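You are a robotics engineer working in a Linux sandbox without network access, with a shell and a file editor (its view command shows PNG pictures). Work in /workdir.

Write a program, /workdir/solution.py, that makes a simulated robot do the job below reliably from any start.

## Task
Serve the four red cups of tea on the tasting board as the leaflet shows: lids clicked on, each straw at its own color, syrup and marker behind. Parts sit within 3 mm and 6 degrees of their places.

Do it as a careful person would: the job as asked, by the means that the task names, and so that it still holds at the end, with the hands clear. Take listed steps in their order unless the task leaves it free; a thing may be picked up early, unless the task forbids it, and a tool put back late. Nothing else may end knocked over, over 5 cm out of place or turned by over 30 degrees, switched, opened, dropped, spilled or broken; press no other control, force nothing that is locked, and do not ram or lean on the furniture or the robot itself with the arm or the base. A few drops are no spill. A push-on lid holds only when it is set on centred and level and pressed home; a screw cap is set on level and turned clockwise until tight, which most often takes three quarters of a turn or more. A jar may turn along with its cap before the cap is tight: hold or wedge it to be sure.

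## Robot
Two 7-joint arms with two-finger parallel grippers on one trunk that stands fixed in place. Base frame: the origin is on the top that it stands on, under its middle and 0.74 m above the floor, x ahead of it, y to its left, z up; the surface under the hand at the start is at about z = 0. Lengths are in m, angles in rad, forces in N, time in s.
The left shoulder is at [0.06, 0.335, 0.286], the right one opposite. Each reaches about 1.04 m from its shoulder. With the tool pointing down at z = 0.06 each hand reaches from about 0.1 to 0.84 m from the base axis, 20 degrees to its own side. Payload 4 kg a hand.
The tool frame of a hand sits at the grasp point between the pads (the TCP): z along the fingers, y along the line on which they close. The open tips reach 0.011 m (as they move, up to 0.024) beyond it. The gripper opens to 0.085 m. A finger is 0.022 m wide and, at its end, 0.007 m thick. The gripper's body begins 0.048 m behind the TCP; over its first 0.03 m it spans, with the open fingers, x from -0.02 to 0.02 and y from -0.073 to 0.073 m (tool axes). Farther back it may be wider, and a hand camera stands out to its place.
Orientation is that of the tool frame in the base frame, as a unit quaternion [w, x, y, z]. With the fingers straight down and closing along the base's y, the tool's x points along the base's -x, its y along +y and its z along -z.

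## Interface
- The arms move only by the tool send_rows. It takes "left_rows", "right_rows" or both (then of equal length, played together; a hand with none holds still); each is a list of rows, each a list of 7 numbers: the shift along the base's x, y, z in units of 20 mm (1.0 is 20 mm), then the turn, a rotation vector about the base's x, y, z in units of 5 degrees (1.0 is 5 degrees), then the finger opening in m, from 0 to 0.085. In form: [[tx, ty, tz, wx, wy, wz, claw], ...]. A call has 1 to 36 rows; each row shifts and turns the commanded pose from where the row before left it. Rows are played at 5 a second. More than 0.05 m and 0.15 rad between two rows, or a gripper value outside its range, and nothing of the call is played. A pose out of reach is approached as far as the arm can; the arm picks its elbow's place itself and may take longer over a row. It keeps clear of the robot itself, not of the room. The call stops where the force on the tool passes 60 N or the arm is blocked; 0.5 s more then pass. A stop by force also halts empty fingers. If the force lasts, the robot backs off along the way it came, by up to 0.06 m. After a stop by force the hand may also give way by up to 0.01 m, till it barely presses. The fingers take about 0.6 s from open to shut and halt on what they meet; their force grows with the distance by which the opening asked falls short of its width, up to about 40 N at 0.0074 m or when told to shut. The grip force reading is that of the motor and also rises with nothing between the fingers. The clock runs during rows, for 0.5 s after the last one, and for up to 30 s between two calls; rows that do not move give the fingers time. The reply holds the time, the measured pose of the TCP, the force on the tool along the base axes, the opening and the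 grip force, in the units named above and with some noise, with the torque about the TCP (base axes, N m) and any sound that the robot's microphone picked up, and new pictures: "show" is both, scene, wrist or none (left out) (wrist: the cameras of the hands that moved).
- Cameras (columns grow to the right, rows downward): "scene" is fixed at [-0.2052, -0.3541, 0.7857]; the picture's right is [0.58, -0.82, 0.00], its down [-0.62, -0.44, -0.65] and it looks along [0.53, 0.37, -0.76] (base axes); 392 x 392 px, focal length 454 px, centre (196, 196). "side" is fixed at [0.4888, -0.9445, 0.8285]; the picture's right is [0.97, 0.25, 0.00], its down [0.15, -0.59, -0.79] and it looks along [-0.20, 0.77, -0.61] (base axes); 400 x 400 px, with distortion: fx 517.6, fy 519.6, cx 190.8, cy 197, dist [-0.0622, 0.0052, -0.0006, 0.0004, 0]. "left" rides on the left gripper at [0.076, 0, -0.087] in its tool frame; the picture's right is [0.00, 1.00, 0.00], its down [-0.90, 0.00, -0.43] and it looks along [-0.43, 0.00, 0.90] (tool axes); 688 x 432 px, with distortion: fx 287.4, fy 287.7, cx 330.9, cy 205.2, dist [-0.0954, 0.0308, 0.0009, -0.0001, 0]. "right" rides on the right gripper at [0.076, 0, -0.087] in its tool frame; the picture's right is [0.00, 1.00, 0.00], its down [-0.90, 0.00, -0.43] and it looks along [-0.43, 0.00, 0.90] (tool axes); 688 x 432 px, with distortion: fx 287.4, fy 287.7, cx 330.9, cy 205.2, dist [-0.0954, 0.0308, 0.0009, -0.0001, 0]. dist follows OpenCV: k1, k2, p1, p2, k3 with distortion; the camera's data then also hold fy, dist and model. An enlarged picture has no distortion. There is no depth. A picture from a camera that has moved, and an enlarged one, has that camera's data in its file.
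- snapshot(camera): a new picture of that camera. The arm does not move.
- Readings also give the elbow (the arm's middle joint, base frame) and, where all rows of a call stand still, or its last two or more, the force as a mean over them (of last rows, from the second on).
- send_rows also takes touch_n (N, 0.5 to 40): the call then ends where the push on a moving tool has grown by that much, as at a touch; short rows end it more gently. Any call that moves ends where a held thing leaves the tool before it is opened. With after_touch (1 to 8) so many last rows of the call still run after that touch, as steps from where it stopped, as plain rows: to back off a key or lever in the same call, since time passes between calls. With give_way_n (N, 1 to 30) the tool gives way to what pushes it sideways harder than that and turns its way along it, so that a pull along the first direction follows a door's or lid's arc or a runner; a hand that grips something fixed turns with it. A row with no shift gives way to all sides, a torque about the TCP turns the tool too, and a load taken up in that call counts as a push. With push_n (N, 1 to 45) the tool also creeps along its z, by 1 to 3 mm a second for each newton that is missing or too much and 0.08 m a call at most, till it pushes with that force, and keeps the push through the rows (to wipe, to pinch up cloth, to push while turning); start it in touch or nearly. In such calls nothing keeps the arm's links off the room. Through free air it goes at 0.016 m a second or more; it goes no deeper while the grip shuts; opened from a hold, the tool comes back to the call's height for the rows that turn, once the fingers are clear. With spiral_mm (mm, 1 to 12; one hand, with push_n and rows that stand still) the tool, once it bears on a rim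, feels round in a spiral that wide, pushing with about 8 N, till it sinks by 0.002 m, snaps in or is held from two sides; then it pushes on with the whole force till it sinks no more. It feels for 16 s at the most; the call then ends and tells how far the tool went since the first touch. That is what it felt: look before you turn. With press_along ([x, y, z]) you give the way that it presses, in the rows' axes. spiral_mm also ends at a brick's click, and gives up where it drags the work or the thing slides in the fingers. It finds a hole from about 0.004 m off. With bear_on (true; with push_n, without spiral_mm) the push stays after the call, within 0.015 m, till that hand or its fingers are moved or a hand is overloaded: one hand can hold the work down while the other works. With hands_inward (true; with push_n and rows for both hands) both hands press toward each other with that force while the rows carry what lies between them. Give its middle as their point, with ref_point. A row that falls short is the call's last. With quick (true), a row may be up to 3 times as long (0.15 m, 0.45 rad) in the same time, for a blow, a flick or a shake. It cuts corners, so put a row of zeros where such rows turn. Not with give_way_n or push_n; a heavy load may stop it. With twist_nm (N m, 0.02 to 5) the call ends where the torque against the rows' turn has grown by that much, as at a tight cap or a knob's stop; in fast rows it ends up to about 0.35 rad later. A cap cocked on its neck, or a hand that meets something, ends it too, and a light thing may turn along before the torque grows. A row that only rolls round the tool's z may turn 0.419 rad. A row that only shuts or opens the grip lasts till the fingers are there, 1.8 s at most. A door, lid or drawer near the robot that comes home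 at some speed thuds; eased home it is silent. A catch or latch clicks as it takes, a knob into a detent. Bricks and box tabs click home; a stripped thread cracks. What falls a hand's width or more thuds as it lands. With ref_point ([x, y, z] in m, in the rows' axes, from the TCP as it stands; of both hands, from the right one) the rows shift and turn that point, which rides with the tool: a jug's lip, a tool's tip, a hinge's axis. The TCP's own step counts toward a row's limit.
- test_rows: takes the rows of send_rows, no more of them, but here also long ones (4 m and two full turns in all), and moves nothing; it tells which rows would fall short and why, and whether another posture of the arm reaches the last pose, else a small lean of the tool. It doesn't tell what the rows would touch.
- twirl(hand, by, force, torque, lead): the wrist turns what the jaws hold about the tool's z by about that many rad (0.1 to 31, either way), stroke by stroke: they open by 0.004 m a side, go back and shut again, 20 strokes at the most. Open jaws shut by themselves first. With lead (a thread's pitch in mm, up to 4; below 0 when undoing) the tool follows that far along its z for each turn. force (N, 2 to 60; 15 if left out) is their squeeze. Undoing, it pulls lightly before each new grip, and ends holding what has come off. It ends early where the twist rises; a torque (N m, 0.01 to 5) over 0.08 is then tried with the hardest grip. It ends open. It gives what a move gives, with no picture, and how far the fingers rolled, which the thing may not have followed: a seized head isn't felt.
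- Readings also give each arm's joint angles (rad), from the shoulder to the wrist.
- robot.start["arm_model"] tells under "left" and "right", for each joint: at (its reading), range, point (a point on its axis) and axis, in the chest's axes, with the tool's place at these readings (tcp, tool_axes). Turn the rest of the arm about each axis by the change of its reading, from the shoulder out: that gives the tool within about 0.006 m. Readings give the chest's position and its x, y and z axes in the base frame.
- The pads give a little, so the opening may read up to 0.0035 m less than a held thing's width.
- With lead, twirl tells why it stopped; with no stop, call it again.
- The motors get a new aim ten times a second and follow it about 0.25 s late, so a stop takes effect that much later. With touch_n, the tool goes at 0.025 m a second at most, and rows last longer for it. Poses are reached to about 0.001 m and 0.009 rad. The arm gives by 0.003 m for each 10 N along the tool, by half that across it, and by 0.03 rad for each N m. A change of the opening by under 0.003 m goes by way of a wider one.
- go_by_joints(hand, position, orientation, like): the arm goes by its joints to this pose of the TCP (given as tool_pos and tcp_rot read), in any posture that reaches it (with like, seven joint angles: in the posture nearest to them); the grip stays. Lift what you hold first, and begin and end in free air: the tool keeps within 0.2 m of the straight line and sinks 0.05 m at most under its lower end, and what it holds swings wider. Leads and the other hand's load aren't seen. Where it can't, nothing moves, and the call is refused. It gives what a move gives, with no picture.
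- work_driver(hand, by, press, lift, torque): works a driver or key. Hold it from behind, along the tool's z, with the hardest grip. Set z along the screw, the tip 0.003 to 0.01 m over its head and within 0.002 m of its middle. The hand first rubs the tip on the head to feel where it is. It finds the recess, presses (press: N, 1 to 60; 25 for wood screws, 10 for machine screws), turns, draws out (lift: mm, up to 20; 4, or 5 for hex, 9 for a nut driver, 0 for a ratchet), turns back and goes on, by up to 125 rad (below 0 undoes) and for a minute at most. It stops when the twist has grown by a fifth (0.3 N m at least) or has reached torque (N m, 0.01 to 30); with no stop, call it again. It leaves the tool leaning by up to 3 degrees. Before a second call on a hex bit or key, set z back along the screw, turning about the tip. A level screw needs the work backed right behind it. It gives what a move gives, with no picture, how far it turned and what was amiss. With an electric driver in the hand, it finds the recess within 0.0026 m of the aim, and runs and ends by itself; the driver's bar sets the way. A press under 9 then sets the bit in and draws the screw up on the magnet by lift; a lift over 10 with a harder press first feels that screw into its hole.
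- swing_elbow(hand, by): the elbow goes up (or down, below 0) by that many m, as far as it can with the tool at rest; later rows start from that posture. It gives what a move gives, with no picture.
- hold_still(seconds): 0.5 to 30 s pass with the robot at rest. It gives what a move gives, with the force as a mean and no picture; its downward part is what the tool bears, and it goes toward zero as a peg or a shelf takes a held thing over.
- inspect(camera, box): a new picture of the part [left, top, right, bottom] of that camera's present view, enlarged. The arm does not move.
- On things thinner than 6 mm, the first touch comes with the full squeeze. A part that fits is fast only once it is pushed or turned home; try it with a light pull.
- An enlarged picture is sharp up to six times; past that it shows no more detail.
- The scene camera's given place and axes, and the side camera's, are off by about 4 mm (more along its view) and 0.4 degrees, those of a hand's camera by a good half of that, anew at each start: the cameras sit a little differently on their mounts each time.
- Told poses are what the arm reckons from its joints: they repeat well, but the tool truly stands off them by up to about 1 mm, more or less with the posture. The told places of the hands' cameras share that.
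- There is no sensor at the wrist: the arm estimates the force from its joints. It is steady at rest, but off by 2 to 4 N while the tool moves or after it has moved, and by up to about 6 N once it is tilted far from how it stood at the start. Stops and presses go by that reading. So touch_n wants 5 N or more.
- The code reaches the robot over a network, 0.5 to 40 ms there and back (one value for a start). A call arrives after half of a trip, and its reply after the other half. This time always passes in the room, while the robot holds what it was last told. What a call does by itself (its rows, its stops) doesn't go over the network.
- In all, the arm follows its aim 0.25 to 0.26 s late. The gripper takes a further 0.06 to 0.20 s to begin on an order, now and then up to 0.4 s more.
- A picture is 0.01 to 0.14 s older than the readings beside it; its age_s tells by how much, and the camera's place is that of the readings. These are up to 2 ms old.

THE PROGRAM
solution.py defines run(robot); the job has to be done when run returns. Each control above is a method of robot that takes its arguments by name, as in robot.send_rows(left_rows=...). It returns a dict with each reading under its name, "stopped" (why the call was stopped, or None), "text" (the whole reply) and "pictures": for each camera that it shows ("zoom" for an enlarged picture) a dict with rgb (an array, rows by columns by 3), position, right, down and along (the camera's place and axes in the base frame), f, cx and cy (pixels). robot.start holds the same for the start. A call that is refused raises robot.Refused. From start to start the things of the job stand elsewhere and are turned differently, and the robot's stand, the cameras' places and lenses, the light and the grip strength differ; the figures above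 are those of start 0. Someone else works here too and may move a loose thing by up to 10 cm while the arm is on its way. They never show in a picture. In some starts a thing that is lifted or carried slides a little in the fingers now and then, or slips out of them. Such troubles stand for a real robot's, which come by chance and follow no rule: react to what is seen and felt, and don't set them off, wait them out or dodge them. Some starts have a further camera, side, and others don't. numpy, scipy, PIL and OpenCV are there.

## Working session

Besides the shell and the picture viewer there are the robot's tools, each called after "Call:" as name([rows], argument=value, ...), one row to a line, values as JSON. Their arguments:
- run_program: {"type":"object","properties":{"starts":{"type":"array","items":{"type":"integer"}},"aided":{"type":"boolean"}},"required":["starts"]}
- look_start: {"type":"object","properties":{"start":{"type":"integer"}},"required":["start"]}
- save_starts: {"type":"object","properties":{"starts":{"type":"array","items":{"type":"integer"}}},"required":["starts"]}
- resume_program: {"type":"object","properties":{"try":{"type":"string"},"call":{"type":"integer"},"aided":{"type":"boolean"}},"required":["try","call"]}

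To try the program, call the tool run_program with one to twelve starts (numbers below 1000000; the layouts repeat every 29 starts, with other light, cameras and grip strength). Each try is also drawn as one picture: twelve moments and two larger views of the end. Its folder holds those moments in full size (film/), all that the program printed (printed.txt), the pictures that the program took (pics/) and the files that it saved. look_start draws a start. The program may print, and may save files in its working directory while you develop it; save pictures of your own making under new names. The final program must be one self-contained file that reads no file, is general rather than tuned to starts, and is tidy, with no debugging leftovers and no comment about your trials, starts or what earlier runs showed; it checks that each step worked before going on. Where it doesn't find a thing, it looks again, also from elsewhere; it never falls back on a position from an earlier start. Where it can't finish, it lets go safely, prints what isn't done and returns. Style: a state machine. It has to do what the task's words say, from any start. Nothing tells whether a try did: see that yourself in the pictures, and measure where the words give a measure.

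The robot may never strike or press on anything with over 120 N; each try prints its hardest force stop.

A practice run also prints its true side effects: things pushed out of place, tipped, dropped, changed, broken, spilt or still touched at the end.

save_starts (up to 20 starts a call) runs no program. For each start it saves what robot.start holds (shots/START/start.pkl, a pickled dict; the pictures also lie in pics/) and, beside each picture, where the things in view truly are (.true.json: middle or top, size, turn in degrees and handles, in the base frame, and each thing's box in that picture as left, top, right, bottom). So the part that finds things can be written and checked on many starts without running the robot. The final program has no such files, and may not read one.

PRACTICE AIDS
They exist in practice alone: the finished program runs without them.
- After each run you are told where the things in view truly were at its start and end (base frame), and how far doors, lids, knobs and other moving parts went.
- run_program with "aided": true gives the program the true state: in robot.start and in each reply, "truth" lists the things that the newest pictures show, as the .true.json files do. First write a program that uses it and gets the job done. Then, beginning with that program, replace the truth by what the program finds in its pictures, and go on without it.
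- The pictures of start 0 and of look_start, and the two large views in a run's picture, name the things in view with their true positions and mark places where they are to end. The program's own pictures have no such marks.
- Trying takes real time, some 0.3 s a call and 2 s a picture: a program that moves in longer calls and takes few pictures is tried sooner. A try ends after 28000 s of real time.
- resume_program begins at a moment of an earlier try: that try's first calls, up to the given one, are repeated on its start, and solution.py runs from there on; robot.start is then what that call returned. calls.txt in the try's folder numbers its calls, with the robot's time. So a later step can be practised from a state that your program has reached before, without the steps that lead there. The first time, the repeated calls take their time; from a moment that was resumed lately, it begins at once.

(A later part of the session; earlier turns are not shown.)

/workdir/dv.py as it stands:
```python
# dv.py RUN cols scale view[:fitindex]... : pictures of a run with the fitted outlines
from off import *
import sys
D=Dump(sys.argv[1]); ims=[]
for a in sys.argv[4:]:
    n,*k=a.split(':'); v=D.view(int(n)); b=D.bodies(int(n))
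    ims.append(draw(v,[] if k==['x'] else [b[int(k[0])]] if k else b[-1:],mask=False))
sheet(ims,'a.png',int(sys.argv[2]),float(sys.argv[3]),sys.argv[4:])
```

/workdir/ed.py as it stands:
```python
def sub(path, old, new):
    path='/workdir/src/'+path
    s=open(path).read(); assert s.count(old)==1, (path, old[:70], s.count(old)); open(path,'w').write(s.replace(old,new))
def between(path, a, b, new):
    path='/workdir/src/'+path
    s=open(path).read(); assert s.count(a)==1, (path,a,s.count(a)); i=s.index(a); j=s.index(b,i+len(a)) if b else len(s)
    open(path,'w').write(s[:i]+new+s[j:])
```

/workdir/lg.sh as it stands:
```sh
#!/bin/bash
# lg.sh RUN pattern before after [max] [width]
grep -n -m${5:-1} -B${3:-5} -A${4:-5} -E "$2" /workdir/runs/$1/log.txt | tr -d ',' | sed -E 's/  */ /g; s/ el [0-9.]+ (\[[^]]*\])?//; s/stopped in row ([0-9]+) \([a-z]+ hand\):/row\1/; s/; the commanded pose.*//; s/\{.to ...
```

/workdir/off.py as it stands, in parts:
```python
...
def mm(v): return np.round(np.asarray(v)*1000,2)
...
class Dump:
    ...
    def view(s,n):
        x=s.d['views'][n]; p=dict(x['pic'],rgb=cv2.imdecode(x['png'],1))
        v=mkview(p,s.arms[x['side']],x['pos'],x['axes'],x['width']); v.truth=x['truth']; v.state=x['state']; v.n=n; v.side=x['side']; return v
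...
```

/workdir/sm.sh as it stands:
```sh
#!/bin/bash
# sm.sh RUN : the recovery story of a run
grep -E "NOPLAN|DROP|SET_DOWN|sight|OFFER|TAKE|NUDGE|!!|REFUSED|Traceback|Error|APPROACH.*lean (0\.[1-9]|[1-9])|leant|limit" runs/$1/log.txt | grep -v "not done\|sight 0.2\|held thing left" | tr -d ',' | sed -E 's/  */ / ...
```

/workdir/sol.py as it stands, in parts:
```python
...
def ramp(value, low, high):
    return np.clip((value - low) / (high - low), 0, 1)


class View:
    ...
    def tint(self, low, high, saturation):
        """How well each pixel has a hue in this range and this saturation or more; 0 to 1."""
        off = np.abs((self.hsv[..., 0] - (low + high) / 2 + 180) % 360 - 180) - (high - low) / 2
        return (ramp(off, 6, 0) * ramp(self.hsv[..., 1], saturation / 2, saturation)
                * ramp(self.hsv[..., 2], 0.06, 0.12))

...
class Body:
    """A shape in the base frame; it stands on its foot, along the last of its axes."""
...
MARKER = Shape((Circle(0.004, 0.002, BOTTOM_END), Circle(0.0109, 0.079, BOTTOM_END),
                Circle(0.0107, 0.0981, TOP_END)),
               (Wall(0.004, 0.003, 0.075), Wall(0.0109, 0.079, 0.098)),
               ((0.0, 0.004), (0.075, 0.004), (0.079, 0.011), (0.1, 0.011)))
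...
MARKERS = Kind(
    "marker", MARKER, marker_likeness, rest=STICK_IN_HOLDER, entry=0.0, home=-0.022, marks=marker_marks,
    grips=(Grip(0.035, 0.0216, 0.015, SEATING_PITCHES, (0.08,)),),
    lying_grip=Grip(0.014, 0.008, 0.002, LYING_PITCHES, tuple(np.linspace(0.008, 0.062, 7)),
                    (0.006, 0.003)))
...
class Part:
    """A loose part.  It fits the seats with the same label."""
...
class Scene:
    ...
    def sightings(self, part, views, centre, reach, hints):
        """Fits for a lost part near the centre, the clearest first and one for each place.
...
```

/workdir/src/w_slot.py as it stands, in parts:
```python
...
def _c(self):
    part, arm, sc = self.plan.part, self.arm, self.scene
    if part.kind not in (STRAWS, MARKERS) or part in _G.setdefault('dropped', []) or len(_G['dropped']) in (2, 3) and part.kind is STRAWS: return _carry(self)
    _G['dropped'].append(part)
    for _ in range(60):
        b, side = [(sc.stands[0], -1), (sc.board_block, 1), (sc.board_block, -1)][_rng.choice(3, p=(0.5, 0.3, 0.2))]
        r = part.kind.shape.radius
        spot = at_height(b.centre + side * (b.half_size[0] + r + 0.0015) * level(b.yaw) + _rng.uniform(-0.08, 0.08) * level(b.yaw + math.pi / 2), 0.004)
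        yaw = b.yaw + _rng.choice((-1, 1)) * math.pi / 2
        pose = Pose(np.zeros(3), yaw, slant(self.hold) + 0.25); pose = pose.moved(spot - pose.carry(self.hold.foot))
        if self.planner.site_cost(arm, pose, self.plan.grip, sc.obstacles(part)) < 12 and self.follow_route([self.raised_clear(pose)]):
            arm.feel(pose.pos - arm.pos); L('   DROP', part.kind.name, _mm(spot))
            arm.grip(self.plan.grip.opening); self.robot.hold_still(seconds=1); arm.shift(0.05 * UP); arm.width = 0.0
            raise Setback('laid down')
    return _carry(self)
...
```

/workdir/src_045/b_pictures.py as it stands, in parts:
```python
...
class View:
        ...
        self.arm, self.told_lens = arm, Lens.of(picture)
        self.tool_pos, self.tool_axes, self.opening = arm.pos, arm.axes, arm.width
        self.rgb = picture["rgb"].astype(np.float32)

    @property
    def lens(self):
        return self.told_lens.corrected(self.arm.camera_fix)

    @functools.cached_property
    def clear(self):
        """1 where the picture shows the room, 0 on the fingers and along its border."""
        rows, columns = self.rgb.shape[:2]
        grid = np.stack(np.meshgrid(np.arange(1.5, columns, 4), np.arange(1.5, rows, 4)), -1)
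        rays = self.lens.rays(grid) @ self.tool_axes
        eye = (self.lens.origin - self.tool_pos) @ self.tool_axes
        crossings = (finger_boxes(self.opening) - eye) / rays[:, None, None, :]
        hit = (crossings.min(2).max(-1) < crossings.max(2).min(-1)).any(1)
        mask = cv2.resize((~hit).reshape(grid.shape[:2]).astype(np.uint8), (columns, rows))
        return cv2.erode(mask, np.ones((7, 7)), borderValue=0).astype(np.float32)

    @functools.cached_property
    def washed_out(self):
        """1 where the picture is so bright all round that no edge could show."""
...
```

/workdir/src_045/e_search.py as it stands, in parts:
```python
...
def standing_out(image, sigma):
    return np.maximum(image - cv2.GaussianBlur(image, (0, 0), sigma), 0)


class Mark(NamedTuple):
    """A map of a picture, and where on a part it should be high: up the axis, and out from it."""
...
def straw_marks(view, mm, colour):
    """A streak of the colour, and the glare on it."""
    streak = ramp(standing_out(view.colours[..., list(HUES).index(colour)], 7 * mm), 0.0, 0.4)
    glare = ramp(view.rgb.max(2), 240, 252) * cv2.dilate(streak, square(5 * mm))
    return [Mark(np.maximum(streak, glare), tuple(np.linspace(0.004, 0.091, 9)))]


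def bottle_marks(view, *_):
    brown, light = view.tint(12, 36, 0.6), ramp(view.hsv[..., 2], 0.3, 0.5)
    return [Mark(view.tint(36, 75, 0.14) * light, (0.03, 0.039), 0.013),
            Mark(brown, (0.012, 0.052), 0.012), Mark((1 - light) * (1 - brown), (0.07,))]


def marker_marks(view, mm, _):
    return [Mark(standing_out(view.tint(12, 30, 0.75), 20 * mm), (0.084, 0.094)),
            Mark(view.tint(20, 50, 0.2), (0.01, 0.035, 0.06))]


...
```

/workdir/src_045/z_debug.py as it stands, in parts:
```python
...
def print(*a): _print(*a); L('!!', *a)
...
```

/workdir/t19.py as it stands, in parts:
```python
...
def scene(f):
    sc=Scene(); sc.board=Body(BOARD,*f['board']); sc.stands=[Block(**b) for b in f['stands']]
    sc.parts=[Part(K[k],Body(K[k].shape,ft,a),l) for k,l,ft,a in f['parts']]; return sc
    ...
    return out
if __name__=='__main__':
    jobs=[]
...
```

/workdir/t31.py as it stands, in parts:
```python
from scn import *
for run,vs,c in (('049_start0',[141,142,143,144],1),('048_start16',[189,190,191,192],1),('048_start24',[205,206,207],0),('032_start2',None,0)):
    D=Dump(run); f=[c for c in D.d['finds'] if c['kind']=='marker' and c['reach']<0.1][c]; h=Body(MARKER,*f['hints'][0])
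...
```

```bash
cd /workdir; cat > e2.py <<'E'
from ed import *
between('e_search.py','def marker_marks(view, mm, _):','def axes_facing','''def marker_marks(view, mm, _):
    """An orange head on a wooden stem; glare turns the one yellow and the other white."""
    glare = ramp(view.rgb.max(2), 240, 252)
    head = np.maximum(view.tint(12, 30, 0.75), glare * view.tint(12, 55, 0.4))
    return [Mark(standing_out(head, 20 * mm), (0.084, 0.094)),
            Mark(np.maximum(view.tint(20, 50, 0.2), 0.5 * glare), (0.01, 0.035, 0.06))]


''')
E
python3 e2.py; ./build.sh src/z_debug.py; cat > t32.py <<'E'
from t19 import *
def one(run):
    D=Dump(run); out=[]
    for f in D.d['finds']:
        if f['kind']!='marker': continue
        sc=scene(f); views=[D.view(n) for n in f['views']]; part=Part(MARKERS,Body(MARKER,f['centre']))
        r=list(sc.sightings(part,views,f['centre'],f['reach'],[Body(MARKER,*h) for h in f['hints']]))
        out.append(f"{f['reach']}:"+(f"{r[0].support:.2f}{mm(r[0].body.middle).round().astype(int).tolist()}".replace(' ','') if r else '-'))
    return run,out
if __name__=='__main__':
    with Pool(2) as p:
        for r,o in p.map(one,['049_start0','048_start16','048_start24','032_start2','032_start3','042_start5036','048_start8'],1): print(r,*o)
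E
python3 t32.py
```

```text
049_start0 0.2:0.71[330,12,9] 0.05:0.56[330,12,8] 0.2:0.71[331,-117,8] 0.05:0.61[331,-118,8] 0.2:0.62[332,-119,3] 0.05:0.51[332,-119,5] 0.2:0.74[332,-118,8] 0.05:0.50[332,-118,13] 0.05:0.21[291,-82,33] 0.2:0.73[332,-118,8] 0.05:0.66[332,-118,8]
048_start16 0.2:0.73[321,-22,9] 0.05:0.64[321,-22,8] 0.2:0.73[320,-43,9] 0.05:0.60[320,-43,8] 0.2:0.70[320,-43,10] 0.05:0.56[320,-43,9] 0.2:0.70[319,-46,5] 0.05:0.58[320,-43,8] 0.2:0.75[321,-44,5] 0.05:0.52[319,-43,10] 0.2:0.74[320,-42,9] 0.05:0.58[320,-42,8] 0.2:0.72[319,-42,9] 0.05:0.61[320,-42,7]
048_start24 0.2:0.68[377,12,8] 0.05:0.65[377,12,7] 0.2:0.63[377,6,10] 0.05:0.56[377,6,10] 0.2:0.64[377,-27,9] 0.05:0.67[377,-28,8] 0.2:0.55[380,-24,16] 0.05:0.51[378,-21,12] 0.2:0.63[378,-41,7] 0.05:0.61[378,-41,7] 0.2:0.59[378,-61,7] 0.05:0.62[378,-60,9]
032_start2 0.2:0.75[445,-302,57] 0.05:0.80[445,-302,57]
032_start3 0.2:0.65[393,-268,8] 0.05:0.65[393,-268,8]
042_start5036 0.2:0.62[238,-84,59] 0.05:0.62[239,-84,59] 0.2:0.63[238,-83,59] 0.05:0.65[239,-83,59]
048_start8 0.2:0.64[326,146,8] 0.05:0.63[326,146,8] 0.2:0.72[326,148,8] 0.05:0.59[326,148,7] 0.2:0.64[325,137,8] 0.05:0.62[325,137,7] 0.2:0.71[329,151,7] 0.05:0.61[330,151,9] 0.2:0.58[332,151,13] 0.05:0.59[331,150,10] 0.2:0.49[281,516,131] 0.05:0.24[251,423,52] 0.2:0.21[329,114,25] 0.2:0.17[282,411,68] 0.2:0.66[330,150,11] 0.05:0.62[331,151,8]
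```

```bash
cd /workdir; cat > e2.py <<'E'
from ed import *
sub('b_pictures.py','''    @functools.cached_property
    def hsv(self):''','''    @functools.cached_property
    def clipped(self):
        """1 where a channel is at its limit, so that colours look paler than they are."""
        return ramp(self.rgb.max(2), 240, 252)

    @functools.cached_property
    def hsv(self):''')
sub('e_search.py','glare = ramp(view.rgb.max(2), 240, 252) * cv2.dilate','glare = view.clipped * cv2.dilate')
sub('e_search.py','''    glare = ramp(view.rgb.max(2), 240, 252)
    head = np.maximum(view.tint(12, 30, 0.75), glare * view''','''    head = np.maximum(view.tint(12, 30, 0.75), view.clipped * view''')
sub('e_search.py','0.5 * glare), (0.01','0.5 * view.clipped), (0.01')
sub('e_search.py','''    brown, light = view.tint(12, 36, 0.6), ramp(view.hsv[..., 2], 0.3, 0.5)
    return [Mark(view.tint(36, 75, 0.14) * light, (0.03, 0.039), 0.013),''','''    """A pale label on brown glass, and a dark cap."""
    brown, light = view.tint(12, 36, 0.6), ramp(view.hsv[..., 2], 0.3, 0.5)
    label = np.maximum(view.tint(36, 75, 0.14) * light, 0.5 * view.clipped)
    return [Mark(label, (0.03, 0.039), 0.013),''')
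E
python3 e2.py; sed -i "s/len(_G\['dropped'\]) in (2, 3) and part.kind is STRAWS/len(_G['dropped']) > 0 and part.kind is STRAWS/" src/w_slot.py; ./build.sh src/z_debug.py src/w_slot.py; cat src/w_sticks.py
```

```text
_G['want'] = lambda job: job.plan.part.kind in (SYRUP, MARKERS) and _G.get('dropped', []).count(job.plan.part) < 1 or job.plan.part.kind is STRAWS and _G.get('drops', 0) < 2 and job.plan.part not in _G.get('dropped', [])
MOST_SETBACKS = 20
```

Call:
run_program(starts=[8,16,24,4,10,26])

```text
start 8: the program ran to its end; ended at 1199 s after 755 calls; force stops 0; side effects: none; picture: runs/050_start8/film.png
truly, at the start (base frame, m): tasting board middle [0.229, 0.01, 0.016], turned -86.0 degrees; sample cup middle [0.385, 0.217, 0.049], turned -90.0 degrees; reusable straw middle [0.395, -0.18, 0.055], turned -90.0 degrees; sample cup middle [0.385, 0.142, 0.049], turned -90.0 degrees; reusable straw middle [0.395, -0.108, 0.055], turned -90.0 degrees; sample cup middle [0.385, 0.067, 0.049], turned -90.0 degrees; reusable straw middle [0.395, -0.216, 0.055], turned -90.0 degrees; sample cup middle [0.385, -0.009, 0.049], turned -91.0 degrees; reusable straw middle [0.395, -0.144, 0.055], turned -90.0 degrees; syrup bottle middle [0.44, -0.134, 0.038], turned -32.0 degrees; order marker middle [0.395, -0.252, 0.057], turned -90.0 degrees; cup lid middle [0.082, -0.123, 0.007], turned 27.0 degrees; cup lid middle [0.066, 0.127, 0.007], turned -103.0 degrees; cup lid middle [0.287, -0.224, 0.007], turned -92.0 degrees; cup lid middle [0.25, 0.25, 0.007], turned -19.0 degrees; leaflet middle [0.579, 0.005, 0.133], turned -90.0 degrees
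truly, at the end (base frame, m): tasting board middle [0.229, 0.01, 0.016], turned -86.0 degrees; sample cup middle [0.195, 0.121, 0.043], turned 150.0 degrees; reusable straw middle [0.194, 0.121, 0.071], turned 0.0 degrees; sample cup middle [0.201, 0.046, 0.043], turned -94.0 degrees; reusable straw middle [0.2, 0.046, 0.071], turned 73.0 degrees; sample cup middle [0.207, -0.03, 0.043], turned -93.0 degrees; reusable straw middle [0.207, -0.029, 0.071], turned 0.0 degrees; sample cup middle [0.214, -0.105, 0.043], turned -153.0 degrees; reusable straw middle [0.214, -0.105, 0.071], turned 15.0 degrees; syrup bottle middle [0.265, 0.087, 0.052], turned -32.0 degrees; order marker middle [0.277, -0.062, 0.06], turned -89.0 degrees; cup lid middle [0.201, 0.046, 0.068], turned 9.0 degrees; cup lid middle [0.214, -0.105, 0.068], turned -99.0 degrees; cup lid middle [0.207, -0.03, 0.068], turned -32.0 degrees; cup lid middle [0.195, 0.121, 0.068], turned 42.0 degrees; thumb knob middle [0.235, 0.581, 0.123], turned -90.0 degrees
carry: laid down
carry: laid down
aim: the marker can't be made out in the fingers
aim: the marker can't be made out in the fingers
aim: the marker can't be made out in the fingers
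aim: the marker can't be made out in the fingers
searches 7
calls 755 views 172 clock 1199.0 cpu 173 setbacks 6

start 16: the program ran to its end; ended at 932 s after 615 calls; force stops 0; side effects: none; picture: runs/050_start16/film.png
truly, at the start (base frame, m): tasting board middle [0.215, -0.011, 0.016], turned -90.0 degrees; sample cup middle [0.385, 0.218, 0.049], turned -90.0 degrees; reusable straw middle [0.395, -0.18, 0.055], turned -90.0 degrees; sample cup middle [0.385, 0.143, 0.049], turned -90.0 degrees; reusable straw middle [0.395, -0.108, 0.055], turned -90.0 degrees; sample cup middle [0.385, 0.068, 0.049], turned -90.0 degrees; reusable straw middle [0.395, -0.216, 0.055], turned -90.0 degrees; sample cup middle [0.386, -0.007, 0.049], turned -88.0 degrees; reusable straw middle [0.395, -0.144, 0.055], turned -90.0 degrees; syrup bottle middle [0.437, -0.319, 0.038], turned 33.0 degrees; order marker middle [0.395, -0.252, 0.057], turned -90.0 degrees; cup lid middle [0.088, -0.14, 0.007], turned -73.0 degrees; cup lid middle [0.095, 0.124, 0.007], turned 97.0 degrees; cup lid middle [0.26, -0.262, 0.007], turned -114.0 degrees; cup lid middle [0.288, 0.228, 0.007], turned -73.0 degrees; leaflet middle [0.547, -0.014, 0.133], turned -93.0 degrees
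truly, at the end (base frame, m): tasting board middle [0.215, -0.011, 0.016], turned -90.0 degrees; sample cup middle [0.189, 0.101, 0.043], turned 150.0 degrees; reusable straw middle [0.188, 0.101, 0.071], turned 150.0 degrees; sample cup middle [0.189, 0.029, 0.043], turned -94.0 degrees; reusable straw middle [0.189, 0.029, 0.071], turned -90.0 degrees; sample cup middle [0.191, -0.049, 0.043], turned -97.0 degrees; reusable straw middle [0.191, -0.049, 0.071], turned -165.0 degrees; sample cup middle [0.19, -0.124, 0.043], turned -149.0 degrees; reusable straw middle [0.191, -0.124, 0.071], turned 105.0 degrees; syrup bottle middle [0.257, 0.064, 0.052], turned 63.0 degrees; order marker middle [0.257, -0.086, 0.06], turned -172.0 degrees; cup lid middle [0.191, -0.049, 0.068], turned -16.0 degrees; cup lid middle [0.189, 0.029, 0.068], turned -39.0 degrees; cup lid middle [0.19, -0.124, 0.068], turned -53.0 degrees; cup lid middle [0.189, 0.101, 0.068], turned 167.0 degrees; thumb knob middle [0.235, 0.581, 0.123], turned -90.0 degrees
carry: laid down
carry: laid down
searches 3
calls 615 views 129 clock 931.8 cpu 95 setbacks 2

start 24: the program ran to its end; ended at 814 s after 519 calls; force stops 0; side effects: none; picture: runs/050_start24/film.png
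truly, at the start (base frame, m): tasting board middle [0.277, -0.053, 0.016], turned -88.0 degrees; sample cup middle [0.435, 0.168, 0.049], turned -90.0 degrees; reusable straw middle [0.445, -0.23, 0.055], turned -90.0 degrees; sample cup middle [0.435, 0.093, 0.049], turned -90.0 degrees; reusable straw middle [0.445, -0.158, 0.055], turned -90.0 degrees; sample cup middle [0.435, 0.018, 0.049], turned -90.0 degrees; reusable straw middle [0.445, -0.266, 0.055], turned -90.0 degrees; sample cup middle [0.435, -0.057, 0.049], turned -90.0 degrees; reusable straw middle [0.445, -0.194, 0.055], turned -90.0 degrees; syrup bottle middle [0.098, -0.047, 0.038], turned 150.0 degrees; order marker middle [0.445, -0.302, 0.057], turned -90.0 degrees; cup lid middle [0.153, -0.282, 0.007], turned -72.0 degrees; cup lid middle [0.189, 0.191, 0.007], turned -94.0 degrees; cup lid middle [0.274, -0.274, 0.007], turned -161.0 degrees; cup lid middle [0.355, 0.156, 0.007], turned 119.0 degrees; leaflet middle [0.616, 0.024, 0.133], turned -90.0 degrees
truly, at the end (base frame, m): tasting board middle [0.277, -0.053, 0.016], turned -88.0 degrees; sample cup middle [0.249, 0.059, 0.043], turned -42.0 degrees; reusable straw middle [0.249, 0.06, 0.071], turned 0.0 degrees; sample cup middle [0.25, -0.016, 0.043], turned -90.0 degrees; reusable straw middle [0.249, -0.016, 0.071], turned -135.0 degrees; sample cup middle [0.254, -0.091, 0.043], turned -93.0 degrees; reusable straw middle [0.253, -0.091, 0.071], turned 0.0 degrees; sample cup middle [0.256, -0.167, 0.043], turned -151.0 degrees; reusable straw middle [0.255, -0.168, 0.071], turned -180.0 degrees; syrup bottle middle [0.316, 0.023, 0.052], turned 180.0 degrees; order marker middle [0.382, -0.101, 0.008], turned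 -151.0 degrees; cup lid middle [0.254, -0.091, 0.068], turned -42.0 degrees; cup lid middle [0.249, 0.059, 0.068], turned 146.0 degrees; cup lid middle [0.256, -0.167, 0.068], turned -161.0 degrees; cup lid middle [0.25, -0.016, 0.068], turned -16.0 degrees; thumb knob middle [0.285, 0.531, 0.123], turned -90.0 degrees
carry: laid down
carry: laid down
not done: the marker
searches 3
calls 519 views 121 clock 813.7 cpu 102 setbacks 2

start 4: the program ran to its end; ended at 1019 s after 647 calls; force stops 0; side effects: none; picture: runs/050_start4/film.png
truly, at the start (base frame, m): tasting board middle [0.237, 0.003, 0.016], turned -92.0 degrees; sample cup middle [0.385, 0.218, 0.049], turned -90.0 degrees; reusable straw middle [0.395, -0.18, 0.055], turned -90.0 degrees; sample cup middle [0.385, 0.143, 0.049], turned -90.0 degrees; reusable straw middle [0.395, -0.108, 0.055], turned -90.0 degrees; sample cup middle [0.385, 0.068, 0.049], turned -90.0 degrees; reusable straw middle [0.395, -0.216, 0.055], turned -90.0 degrees; sample cup middle [0.385, -0.007, 0.049], turned -90.0 degrees; reusable straw middle [0.395, -0.144, 0.055], turned -90.0 degrees; syrup bottle middle [0.358, -0.186, 0.038], turned -104.0 degrees; order marker middle [0.395, -0.252, 0.057], turned -90.0 degrees; cup lid middle [0.143, -0.236, 0.007], turned -122.0 degrees; cup lid middle [0.108, 0.096, 0.007], turned -60.0 degrees; cup lid middle [0.281, -0.248, 0.007], turned -77.0 degrees; cup lid middle [0.183, 0.248, 0.007], turned -101.0 degrees; leaflet middle [0.551, 0.091, 0.133], turned -97.0 degrees
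truly, at the end (base frame, m): tasting board middle [0.237, 0.005, 0.016], turned -91.0 degrees; sample cup middle [0.213, 0.119, 0.043], turned 150.0 degrees; reusable straw middle [0.214, 0.12, 0.071], turned 166.0 degrees; sample cup middle [0.213, 0.044, 0.043], turned -90.0 degrees; reusable straw middle [0.212, 0.044, 0.071], turned -89.0 degrees; sample cup middle [0.211, -0.032, 0.043], turned -150.0 degrees; reusable straw middle [0.211, -0.033, 0.071], turned -162.0 degrees; sample cup middle [0.209, -0.107, 0.043], turned -44.0 degrees; reusable straw middle [0.209, -0.107, 0.071], turned -86.0 degrees; syrup bottle middle [0.281, 0.079, 0.052], turned 1.0 degrees; order marker middle [0.277, -0.071, 0.06], turned -171.0 degrees; cup lid middle [0.209, -0.107, 0.068], turned -107.0 degrees; cup lid middle [0.213, 0.044, 0.068], turned -134.0 degrees; cup lid middle [0.211, -0.032, 0.068], turned -17.0 degrees; cup lid middle [0.213, 0.119, 0.068], turned -146.0 degrees; thumb knob middle [0.235, 0.581, 0.123], turned -90.0 degrees
carry: laid down
carry: laid down
take: the offered marker can't be made out
aim: the marker can't be made out in the fingers
searches 4
calls 647 views 142 clock 1018.6 cpu 118 setbacks 4

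start 10: the program ran to its end; ended at 867 s after 551 calls; force stops 0; side effects: none; picture: runs/050_start10/film.png
truly, at the start (base frame, m): tasting board middle [0.22, -0.058, 0.016], turned -88.0 degrees; sample cup middle [0.385, 0.167, 0.049], turned -96.0 degrees; reusable straw middle [0.395, -0.23, 0.055], turned -90.0 degrees; sample cup middle [0.385, 0.093, 0.049], turned -90.0 degrees; reusable straw middle [0.395, -0.158, 0.055], turned -90.0 degrees; sample cup middle [0.385, 0.018, 0.049], turned -90.0 degrees; reusable straw middle [0.395, -0.266, 0.055], turned -90.0 degrees; sample cup middle [0.385, -0.057, 0.049], turned -90.0 degrees; reusable straw middle [0.395, -0.194, 0.055], turned -90.0 degrees; syrup bottle middle [0.337, -0.141, 0.038], turned -101.0 degrees; order marker middle [0.395, -0.302, 0.057], turned -90.0 degrees; cup lid middle [0.188, -0.266, 0.007], turned -70.0 degrees; cup lid middle [0.183, 0.191, 0.007], turned -57.0 degrees; cup lid middle [0.277, -0.299, 0.007], turned -120.0 degrees; cup lid middle [0.268, 0.166, 0.007], turned 6.0 degrees; leaflet middle [0.558, -0.057, 0.133], turned -92.0 degrees
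truly, at the end (base frame, m): tasting board middle [0.22, -0.058, 0.016], turned -88.0 degrees; sample cup middle [0.191, 0.056, 0.043], turned -36.0 degrees; reusable straw middle [0.191, 0.056, 0.071], turned -180.0 degrees; sample cup middle [0.194, -0.02, 0.043], turned -92.0 degrees; reusable straw middle [0.142, -0.087, 0.003], turned -174.0 degrees; sample cup middle [0.196, -0.097, 0.043], turned -92.0 degrees; reusable straw middle [0.195, -0.097, 0.071], turned 15.0 degrees; sample cup middle [0.199, -0.172, 0.043], turned -151.0 degrees; reusable straw middle [0.198, -0.171, 0.071], turned -165.0 degrees; syrup bottle middle [0.26, 0.019, 0.052], turned -101.0 degrees; order marker middle [0.265, -0.131, 0.06], turned 62.0 degrees; cup lid middle [0.199, -0.172, 0.068], turned -115.0 degrees; cup lid middle [0.191, 0.056, 0.068], turned 153.0 degrees; cup lid middle [0.196, -0.097, 0.068], turned -120.0 degrees; cup lid middle [0.194, -0.02, 0.068], turned -84.0 degrees; thumb knob middle [0.235, 0.531, 0.123], turned -90.0 degrees
carry: laid down
carry: laid down
not done: the yellow straw
searches 3
calls 551 views 121 clock 867.0 cpu 121 setbacks 2

start 26: the program ran to its end; ended at 1007 s after 637 calls; force stops 0; side effects: none; picture: runs/050_start26/film.png
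truly, at the start (base frame, m): tasting board middle [0.279, -0.043, 0.016], turned -89.0 degrees; sample cup middle [0.435, 0.168, 0.049], turned -90.0 degrees; reusable straw middle [0.445, -0.23, 0.055], turned -90.0 degrees; sample cup middle [0.435, 0.093, 0.049], turned -90.0 degrees; reusable straw middle [0.445, -0.158, 0.055], turned -90.0 degrees; sample cup middle [0.433, 0.018, 0.049], turned -88.0 degrees; reusable straw middle [0.445, -0.266, 0.055], turned -90.0 degrees; sample cup middle [0.435, -0.057, 0.049], turned -90.0 degrees; reusable straw middle [0.445, -0.194, 0.055], turned -90.0 degrees; syrup bottle middle [0.161, -0.25, 0.038], turned 156.0 degrees; order marker middle [0.445, -0.302, 0.057], turned -90.0 degrees; cup lid middle [0.243, -0.288, 0.007], turned -68.0 degrees; cup lid middle [0.232, 0.212, 0.007], turned -58.0 degrees; cup lid middle [0.344, -0.295, 0.007], turned 24.0 degrees; cup lid middle [0.353, 0.203, 0.007], turned -95.0 degrees; leaflet middle [0.628, -0.047, 0.133], turned -91.0 degrees
truly, at the end (base frame, m): tasting board middle [0.279, -0.043, 0.016], turned -89.0 degrees; sample cup middle [0.252, 0.07, 0.043], turned -43.0 degrees; reusable straw middle [0.252, 0.071, 0.071], turned 0.0 degrees; sample cup middle [0.254, -0.006, 0.043], turned -93.0 degrees; reusable straw middle [0.254, -0.006, 0.071], turned -104.0 degrees; sample cup middle [0.255, -0.081, 0.043], turned -88.0 degrees; reusable straw middle [0.255, -0.08, 0.071], turned 0.0 degrees; sample cup middle [0.256, -0.157, 0.043], turned -154.0 degrees; reusable straw middle [0.257, -0.157, 0.071], turned 0.0 degrees; syrup bottle middle [0.32, 0.033, 0.052], turned 170.0 degrees; order marker middle [0.323, -0.119, 0.06], turned 24.0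 degrees; cup lid middle [0.256, -0.157, 0.068], turned -9.0 degrees; cup lid middle [0.252, 0.07, 0.068], turned -88.0 degrees; cup lid middle [0.255, -0.081, 0.068], turned -18.0 degrees; cup lid middle [0.254, -0.006, 0.068], turned -137.0 degrees; thumb knob middle [0.285, 0.531, 0.123], turned -90.0 degrees
carry: laid down
carry: laid down
searches 4
calls 637 views 138 clock 1007.2 cpu 123 setbacks 2
```

```bash
cd /workdir; for s in 8 24 4 10; do echo "== $s"; ./sm.sh 050_start$s 130 | grep -v "laid down" | uniq -f1 ; done; ./lg.sh 050_start8 "made out in the" 14 1 1 150
```

```text
== 8
 222.0 sight 0.05 lid [38 39 40 41] 0.56 [10.2 64.5 5.1] lean 2 
 241.7 SET_DOWN
 305.4 sight 0.05 lid [48 49 50 51] 0.8 [251.7 -287.9 5.6] lean 0 
 507.9 DROP straw [334.8 84.9 4.0]
 546.9 sight 0.05 straw [82 83 84 85] 0.78 [333.8 32.4 2.0] lean 90 
 546.9 NOPLAN straw [333.8 32.4 2.0] lean 90
 650.1 NUDGE
 709.2 sight 0.05 straw [108 109 110 111] 0.78 [335.0 -135.2 2.0] lean 90 
 709.2 APPROACH the yellow straw left cost 10.6 yaw 1.58 slant 1.57 h 0.086 [334.7 -87.7 1.9] lean 1.57
 726.2 OFFER
 739.8 TAKE
 846.7 DROP marker [308.8 30.5 4.0]
 887.0 sight 0.05 marker [132 133 134 135] 0.6 [318.6 -5.8 7.3] lean 85 
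 887.0 NOPLAN marker [318.6 -5.8 7.3] lean 85
 887.0 NUDGE
 953.5 sight 0.05 marker [140 141 142 143] 0.63 [297.5 211.7 6.8] lean 85 
 971.9 APPROACH the marker left cost 9.4 yaw 1.65 slant 1.23 h 0.06 [293.6 261.3 2.3] lean 1.48
 984.9 OFFER
 992.3 TAKE
1021.8 #643 REFUSED go_by_joints it found no way there; nothing moved
1029.9 !! aim: the marker can't be made out in the fingers
1038.3 SET_DOWN
1081.2 sight 0.05 marker [156 157 158 159] 0.67 [301.6 -250.2 8.0] lean 85 
1096.2 APPROACH the marker left cost 4.8 yaw 2.35 slant 1.49 h 0.052 [266.6 -214.7 3.8] lean 1.49
1118.7 OFFER
1127.0 TAKE
== 24
 345.7 DROP straw [385.9 108.0 4.0]
 388.1 sight 0.05 straw [63 64 65 66] 0.8 [382.1 158.2 3.4] lean 90 
 388.1 NOPLAN straw [382.1 158.2 3.4] lean 90
 508.7 NUDGE
 574.6 sight 0.05 straw [89 90 91 92] 0.74 [378.5 286.7 2.4] lean 90 
 574.6 APPROACH the yellow straw left cost 11.7 yaw 1.6 slant 1.32 h 0.084 [377.1 334.2 2.3] lean 1.57
 598.5 OFFER
 612.9 TAKE
 737.9 DROP marker [360.4 -71.3 4.0]
 780.2 sight 0.05 marker [113 114 115 116] 0.67 [382.1 -101.2 8.0] lean 85 
 780.2 NOPLAN marker [382.1 -101.2 8.0] lean 85
== 4
 364.9 DROP straw [335.8 57.2 4.0]
 408.0 sight 0.05 straw [63 64 65 66] 0.7 [336.5 115.6 1.6] lean 90 
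 408.0 NOPLAN straw [336.5 115.6 1.6] lean 90
 527.4 NUDGE
 600.6 sight 0.05 straw [89 90 91 92] 0.69 [333.4 -94.9 2.5] lean 90 
 615.5 APPROACH the pink straw left cost 9.1 yaw 1.56 slant -1.57 h 0.051 [332.9 -142.4 2.3] lean 1.57
 638.5 OFFER
 645.9 TAKE
 751.6 DROP marker [327.8 58.5 4.0]
 789.9 sight 0.05 marker [113 114 115 116] 0.61 [325.8 28.6 7.8] lean 84 
 789.9 NOPLAN marker [325.8 28.6 7.8] lean 84
 789.9 NUDGE
 858.4 sight 0.05 marker [121 122 123 124] 0.6 [322.8 -180.7 7.9] lean 85 
 858.4 APPROACH the marker left cost 8.5 yaw 1.54 slant 1.49 h 0.061 [324.3 -130.9 3.7] lean 1.49
 878.0 OFFER
 885.7 TAKE
 917.2 !! take: the offered marker can't be made out
 918.4 OFFER
 926.6 TAKE
 961.4 !! aim: the marker can't be made out in the fingers
== 10
 387.6 DROP straw [147.6 -135.3 4.0]
 433.6 sight 0.05 straw [63 64 65 66] 0.75 [141.5 -86.9 2.0] lean 90 
 433.6 NOPLAN straw [141.5 -86.9 2.0] lean 90
 616.6 DROP marker [327.4 57.0 4.0]
 658.4 sight 0.05 marker [97 98 99 100] 0.65 [312.7 29.3 8.4] lean 85 
 658.4 NOPLAN straw [141.5 -86.9 2.0] lean 90
 658.4 NOPLAN marker [312.7 29.3 8.4] lean 85
 658.4 NUDGE
 731.7 sight 0.05 marker [105 106 107 108] 0.62 [304.9 125.3 7.7] lean 85 
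 731.7 NOPLAN straw [141.5 -86.9 2.0] lean 90
 744.6 APPROACH the marker right cost 9.4 yaw -1.09 slant -1.48 h 0.052 [281.9 169.4 3.1] lean 1.48
 764.4 OFFER
 779.1 TAKE
 838.7 NOPLAN straw [141.5 -86.9 2.0] lean 90
691-1010.5 #636 r 2r [352.8 -67.5 453.4] F [-1.4 0.8 1.3] w 0.0353 0.0
692-1013.4 #637 r 12r [352.4 -38.8 412.6] F [-1.2 1.7 0.8] w 0.0353 0.1 T 
693-1013.4 fit marker [147] 0.9 [360.2 22.6 324.2] d [0.0 0.5 -0.8] lean [-0.1 -32.9] 
694-1014.9 #639 r 1r [352.4 -39.3 412.7] F [-1.7 1.5 1.0] w 0.0213 19.6
695-1016.0 #640 l 1r [360.1 0.5 390.3] F [-1.0 0.3 0.7] w 0.014 0.1
696-1018.0 #641 l 7r [359.9 51.6 464.3] F [-1.0 -0.6 -0.3] w 0.014 0.0
697-1021.8 #642 go_by_joints [339.7 603.1 359.8] el [0.1131 0.3881 0.699] [-0.76 0.19 0.01 1.48 -0.0 1.48 2.36] 
698-1021.8 #643 REFUSED go_by_joints it found no way there; nothing moved
699-1026.8 #644 go_by_joints [359.7 0.5 389.8] el [0.1559 -0.2391 0.6848] [0.8 0.32 -0.05 1.2 0.02 1.62 0.74] 
700-1026.8 CARRY
701-1029.9 #646 r 12r [307.3 -115.7 165.2] F [-1.8 2.5 0.3] w 0.0213 20.2 
702-1029.9 AIM
703-1029.9 fit marker [148] 0.0 [303.0 -109.3 57.2] d [0.0 0.0 0.0] lean [0.2 0.1] 
704-1029.9 fit marker [148] 0.0 [303.0 -109.3 57.2] d [0.0 0.0 0.0] lean [0.2 0.1] 
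705:1029.9 !! aim: the marker can't be made out in the fingers
706-1029.9 RECOVER
```

```bash
cd /workdir; grep -E "fit marker|!!|TAKE|AIM|INSERT" runs/050_start4/log.txt | tail -26 | tr -d ',' | cut -c1-130; sed -n 135,262p src/c_outlines.py; python3 dv.py 050_start8 2 0.7 147 148 165 166
```

```text
 870.0    fit marker [126 125] 0.77 [324.7 -130.9 4.6] d [0.0 -0.4 0.3] lean [-1.8 -57.0] 
 885.7 TAKE
 897.7    fit marker [127] 0.38 [359.7 22.7 327.1] d [0.0 -7.9 -4.8] lean [0.2 -34.9] 
 902.8    fit marker [128] 0.25 [359.7 23.4 327.1] d [0.0 0.7 -0.1] lean [0.2 -34.9] 
 917.2 !! take: the offered marker can't be made out
 926.6 TAKE
 938.0    fit marker [129] 0.36 [360.2 24.2 328.3] d [0.0 -6.7 -4.1] lean [-0.0 -36.7] 
 942.0    fit marker [130] 0.34 [360.2 24.1 327.8] d [0.0 -0.1 -0.5] lean [0.0 -36.4] 
 961.4 AIM
 961.4    fit marker [131] -0.02 [331.7 -72.8 57.6] d [-0.0 0.1 -0.0] lean [-0.1 0.2] 
 961.4    fit marker [131] 0.23 [329.2 -73.2 55.7] d [-2.6 -0.2 -1.9] lean [1.0 0.2] 
 961.4 !! aim: the marker can't be made out in the fingers
 964.0 AIM
 964.0    fit marker [132] 0.11 [331.3 -74.1 56.5] d [-0.1 -1.1 -0.0] lean [0.2 0.1] 
 964.0    fit marker [132] 0.54 [339.2 -74.8 57.7] d [7.9 -1.8 1.2] lean [-6.9 0.8] 
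 965.5 AIM
 965.5    fit marker [133] 0.54 [332.4 -73.5 56.3] d [-0.2 -0.1 0.0] lean [-0.4 1.1] 
 965.5    fit marker [133] 0.7 [323.0 -74.5 55.1] d [-9.6 -1.1 -1.1] lean [6.4 1.7] 
 967.5 AIM
 967.5    fit marker [134] 0.81 [331.6 -72.7 57.7] d [0.2 -0.5 0.1] lean [0.4 1.7] 
 967.5    fit marker [134] 0.81 [331.7 -72.7 57.5] d [0.2 -0.5 -0.1] lean [0.5 1.7] 
 967.5 INSERT
 969.3    fit marker [136] 0.82 [274.5 -74.1 57.7] d [-0.3 0.0 0.0] lean [0.2 2.2] 
 969.3    fit marker [136] 0.82 [274.4 -74.2 57.7] d [-0.4 0.0 0.0] lean [0.3 2.2] 
 997.1    fit marker [137] 0.92 [275.8 -71.0 10.2] d [0.8 2.1 0.1] lean [-0.1 -0.1] 
1008.7    fit marker [138 139 140 141] 0.59 [275.8 -72.0 9.5] d [0.1 -1.0 -0.6] lean [0.1 0.6] 
                                                         outward, ANY), 1))
        return np.concatenate(rows)


class Edges:
    """The points of a body's outline that one view shows, and how the picture meets them."""

    def __init__(self, body, view, blockers=()):
        self.view, self.lens = view, view.lens
        outline = body.outline(self.lens.origin)
        shown = view.shows(body.carry(outline[:, 0]), [*blockers, body])
        self.share_shown = shown.mean()
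        self.local, tangents, outward, self.inside = outline[shown].transpose(1, 0, 2)
        self.points = body.carry(self.local)
        self.pixels = self.lens.project(self.points)
        along, across = (self.lens.project(body.carry(self.local + 1e-4 * step)) - self.pixels
                         for step in (tangents, outward))
        normals = unit(along[:, ::-1] * (1, -1))
        self.normals = normals * np.sign(np.sum(normals * across, 1))[:, None]
        self.scale = view.pixels_per_metre(body.middle)

    def agreement(self, points, blur):
        """For each copy of the points, the sum of how well a picture edge runs through them."""
        return self.view.edges_at(self.lens.project(points), self.normals, self.inside,
                                  blur * self.scale).sum(-1)

    def evidence(self, body):
        """How many of the points lie on edges, and how many would if the body were there."""
        points = body.carry(self.local)[None]
        washed_out = sample(self.view.washed_out, self.lens.project(points))
        return self.agreement(points, 0.0002)[0], np.sum(1 - 0.75 * washed_out)

    def snap(self, reach):
        """Find the picture's edge within reach of each point: sets targets and weights."""
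        offsets = np.linspace(-1, 1, 33) * max(reach * self.scale, 2.5)
        step = max(0.00012 * self.scale, 0.7)
        image = self.view.smoothed(step)
        pixels = self.pixels[:, None] + offsets[:, None] * self.normals[:, None]
        change = (sample(image, pixels - step * self.normals[:, None])
                  - sample(image, pixels + step * self.normals[:, None]))
        strength = np.linalg.norm(change, axis=2)
        strength[np.sum(change * self.inside[:, None], 2) < 0] = 0
        best = np.argmax(strength * np.exp(-np.linspace(-1, 1, 33) ** 2), 1).clip(1, 31)
        rows = np.arange(len(best))
        for _ in range(8):
            best = (best + np.sign(strength[rows, best + 1] - strength[rows, best - 1]).astype(int)
                    * (np.maximum(strength[rows, best + 1], strength[rows, best - 1])
                       > strength[rows, best])).clip(1, 31)
        before, peak, after = (strength[rows, best + k] for k in (-1, 0, 1))
        fine = np.clip((after - before) / (2 * (2 * peak - before - after) + 1e-6), -1, 1)
        found = offsets[best] + fine * (offsets[1] - offsets[0])
        self.targets = self.pixels + found[:, None] * self.normals
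        self.weights = ramp(peak, 5, 25) * (peak >= np.maximum(before, after))

    def misses(self, body, lens):
        """Distances of the outline from the snapped edges, in units of their uncertainty."""
        miss = np.sum((lens.project(body.carry(self.local)) - self.targets) * self.normals, 1)
        return self.weights * miss / (0.3 + 0.00008 * self.scale)


class Fit(NamedTuple):
    body: Body
    support: float


def solve(misses, parameters):
    """Robust Gauss-Newton steps for parameters that are scaled to a prior of one."""
    for _ in range(6):
        miss = misses(parameters)
        slopes = np.stack([(misses(parameters + step) - miss) / 0.001
                           for step in 0.001 * np.eye(len(parameters))], 1)
        weights = 0.25 / (1 + (miss / max(2 * np.median(np.abs(miss)), 0.8)) ** 2)
        parameters = parameters - np.linalg.solve(
            slopes.T @ (weights[:, None] * slopes) + np.eye(len(parameters)),
            slopes.T @ (weights * miss) + parameters)
    return parameters


def fit(body, views, freedom, pivot=None, blockers=()):
    """Fit a body to the views.

    Each row of freedom is a twist by which the body may be off, as one standard deviation.
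    The longer ones are searched on a grid first.  The support is the share of the shown outline
    that lies on edges of the pictures.
    """
    pivot = body.foot if pivot is None else pivot

    def edges_of(guess):
        edges = [Edges(guess, view, blockers) for view in views]
        return [e for e in edges if e.share_shown > 0.2]

    edges = edges_of(body)
    if not edges:
        return Fit(body, 0.0)
    lever = np.linalg.norm(edges[0].points - pivot, axis=1).mean()
    spans = 2.5 * np.linalg.norm(freedom * np.repeat([1, lever], 3), axis=1)
    spacing = max(0.001, (np.prod(2 * spans[spans > 0.003]) / 1500) ** (1 / max(sum(spans > 0.003), 1)))
    grid = np.array(list(itertools.product(*(
        np.linspace(-2.5, 2.5, 2 * round(span / spacing) + 1) if span > 0.003 else [0.0]
        for span in spans))))
    twists = grid @ freedom
    turns = turned(twists[:, 3:])
    scores = sum(e.agreement(pivot + twists[:, None, :3]
                             + np.einsum("kij,nj->kni", turns, e.points - pivot), 0.5 * spacing)
                 for e in edges) / sum(len(e.points) for e in edges)
    parameters = grid[np.argmax(scores - 0.003 * np.sum(grid ** 2, 1))]

    for reach in (1.6 * spacing, 0.001, 0.0006):
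        edges = edges_of(body.moved(parameters @ freedom, pivot))
        if not edges:
            return Fit(body, 0.0)
        for e in edges:
            e.snap(reach)
        parameters = solve(lambda p: np.concatenate(
            [e.misses(body.moved(p @ freedom, pivot), e.lens) for e in edges]), parameters)
    body = body.moved(parameters @ freedom, pivot)
    found, expected = np.sum([e.evidence(body) for e in edges], 0)
    return Fit(body, found / expected)


def freedoms(shift, turn=(0, 0, 0), axes=np.eye(3)):
    """Rows of twists for standard deviations along and about the given axes."""
    rows = np.diag([*shift, *turn]) @ np.kron(np.eye(2), axes.T)
    return rows[rows.any(1)]
```

View /workdir/a.png

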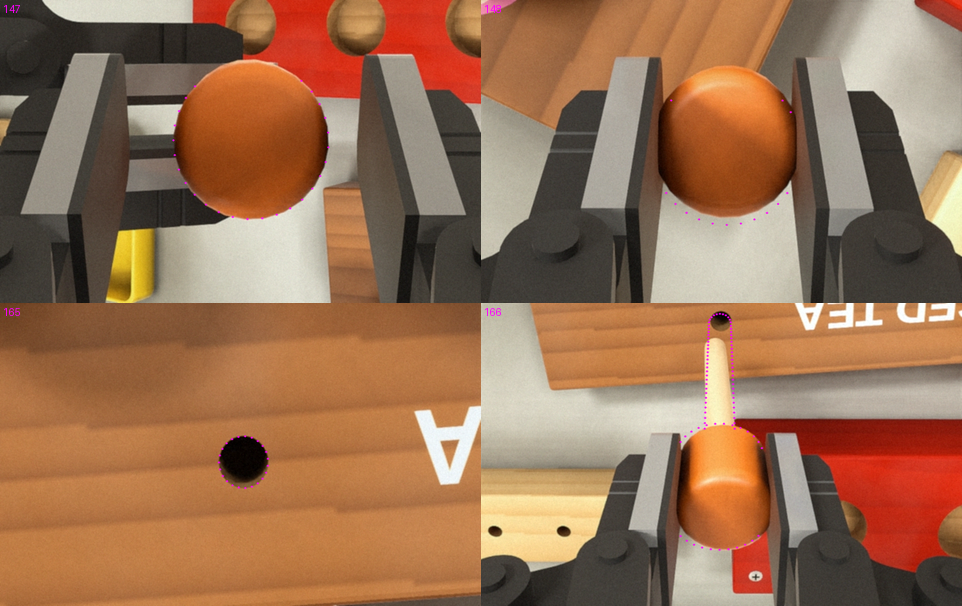

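```bash
cd /workdir; cat runs/0[34]*/log.txt | grep "APPROACH the marker" | awk '{print $11}' | sort | uniq -c | tr '\n' ' '; echo; cat runs/0[34]*/log.txt | grep "APPROACH the .* straw" | awk '{print $12}' | sort | uniq -c | tr '\n' ' '; echo;  cat runs/0[34]*/log.txt | grep "APPROACH the syrup" | awk '{print $12}' | sort | uniq -c | tr '\n' ' '; python3 dv.py 050_start4 2 0.7 126 127 128 131
```

```text
      1 -1.23       2 -1.48      46 0.0       6 0.15       1 0.3       1 1.25       1 1.47       1 1.5 
      1 -1.12       4 -1.32       1 -1.51       1 -1.54       5 -1.56       8 -1.57       1 -1.81       5 -1.82     237 0.0      25 0.15       7 0.3       1 0.42       1 1.18       1 1.21       2 1.32       1 1.43       1 1.51       1 1.54       5 1.57       1 1.63       1 1.64       1 1.65       1 1.81       6 1.82 
      1 -1.57      33 0.0       7 0.15       1 0.3       4 0.42       5 0.52       1 1.57 
```

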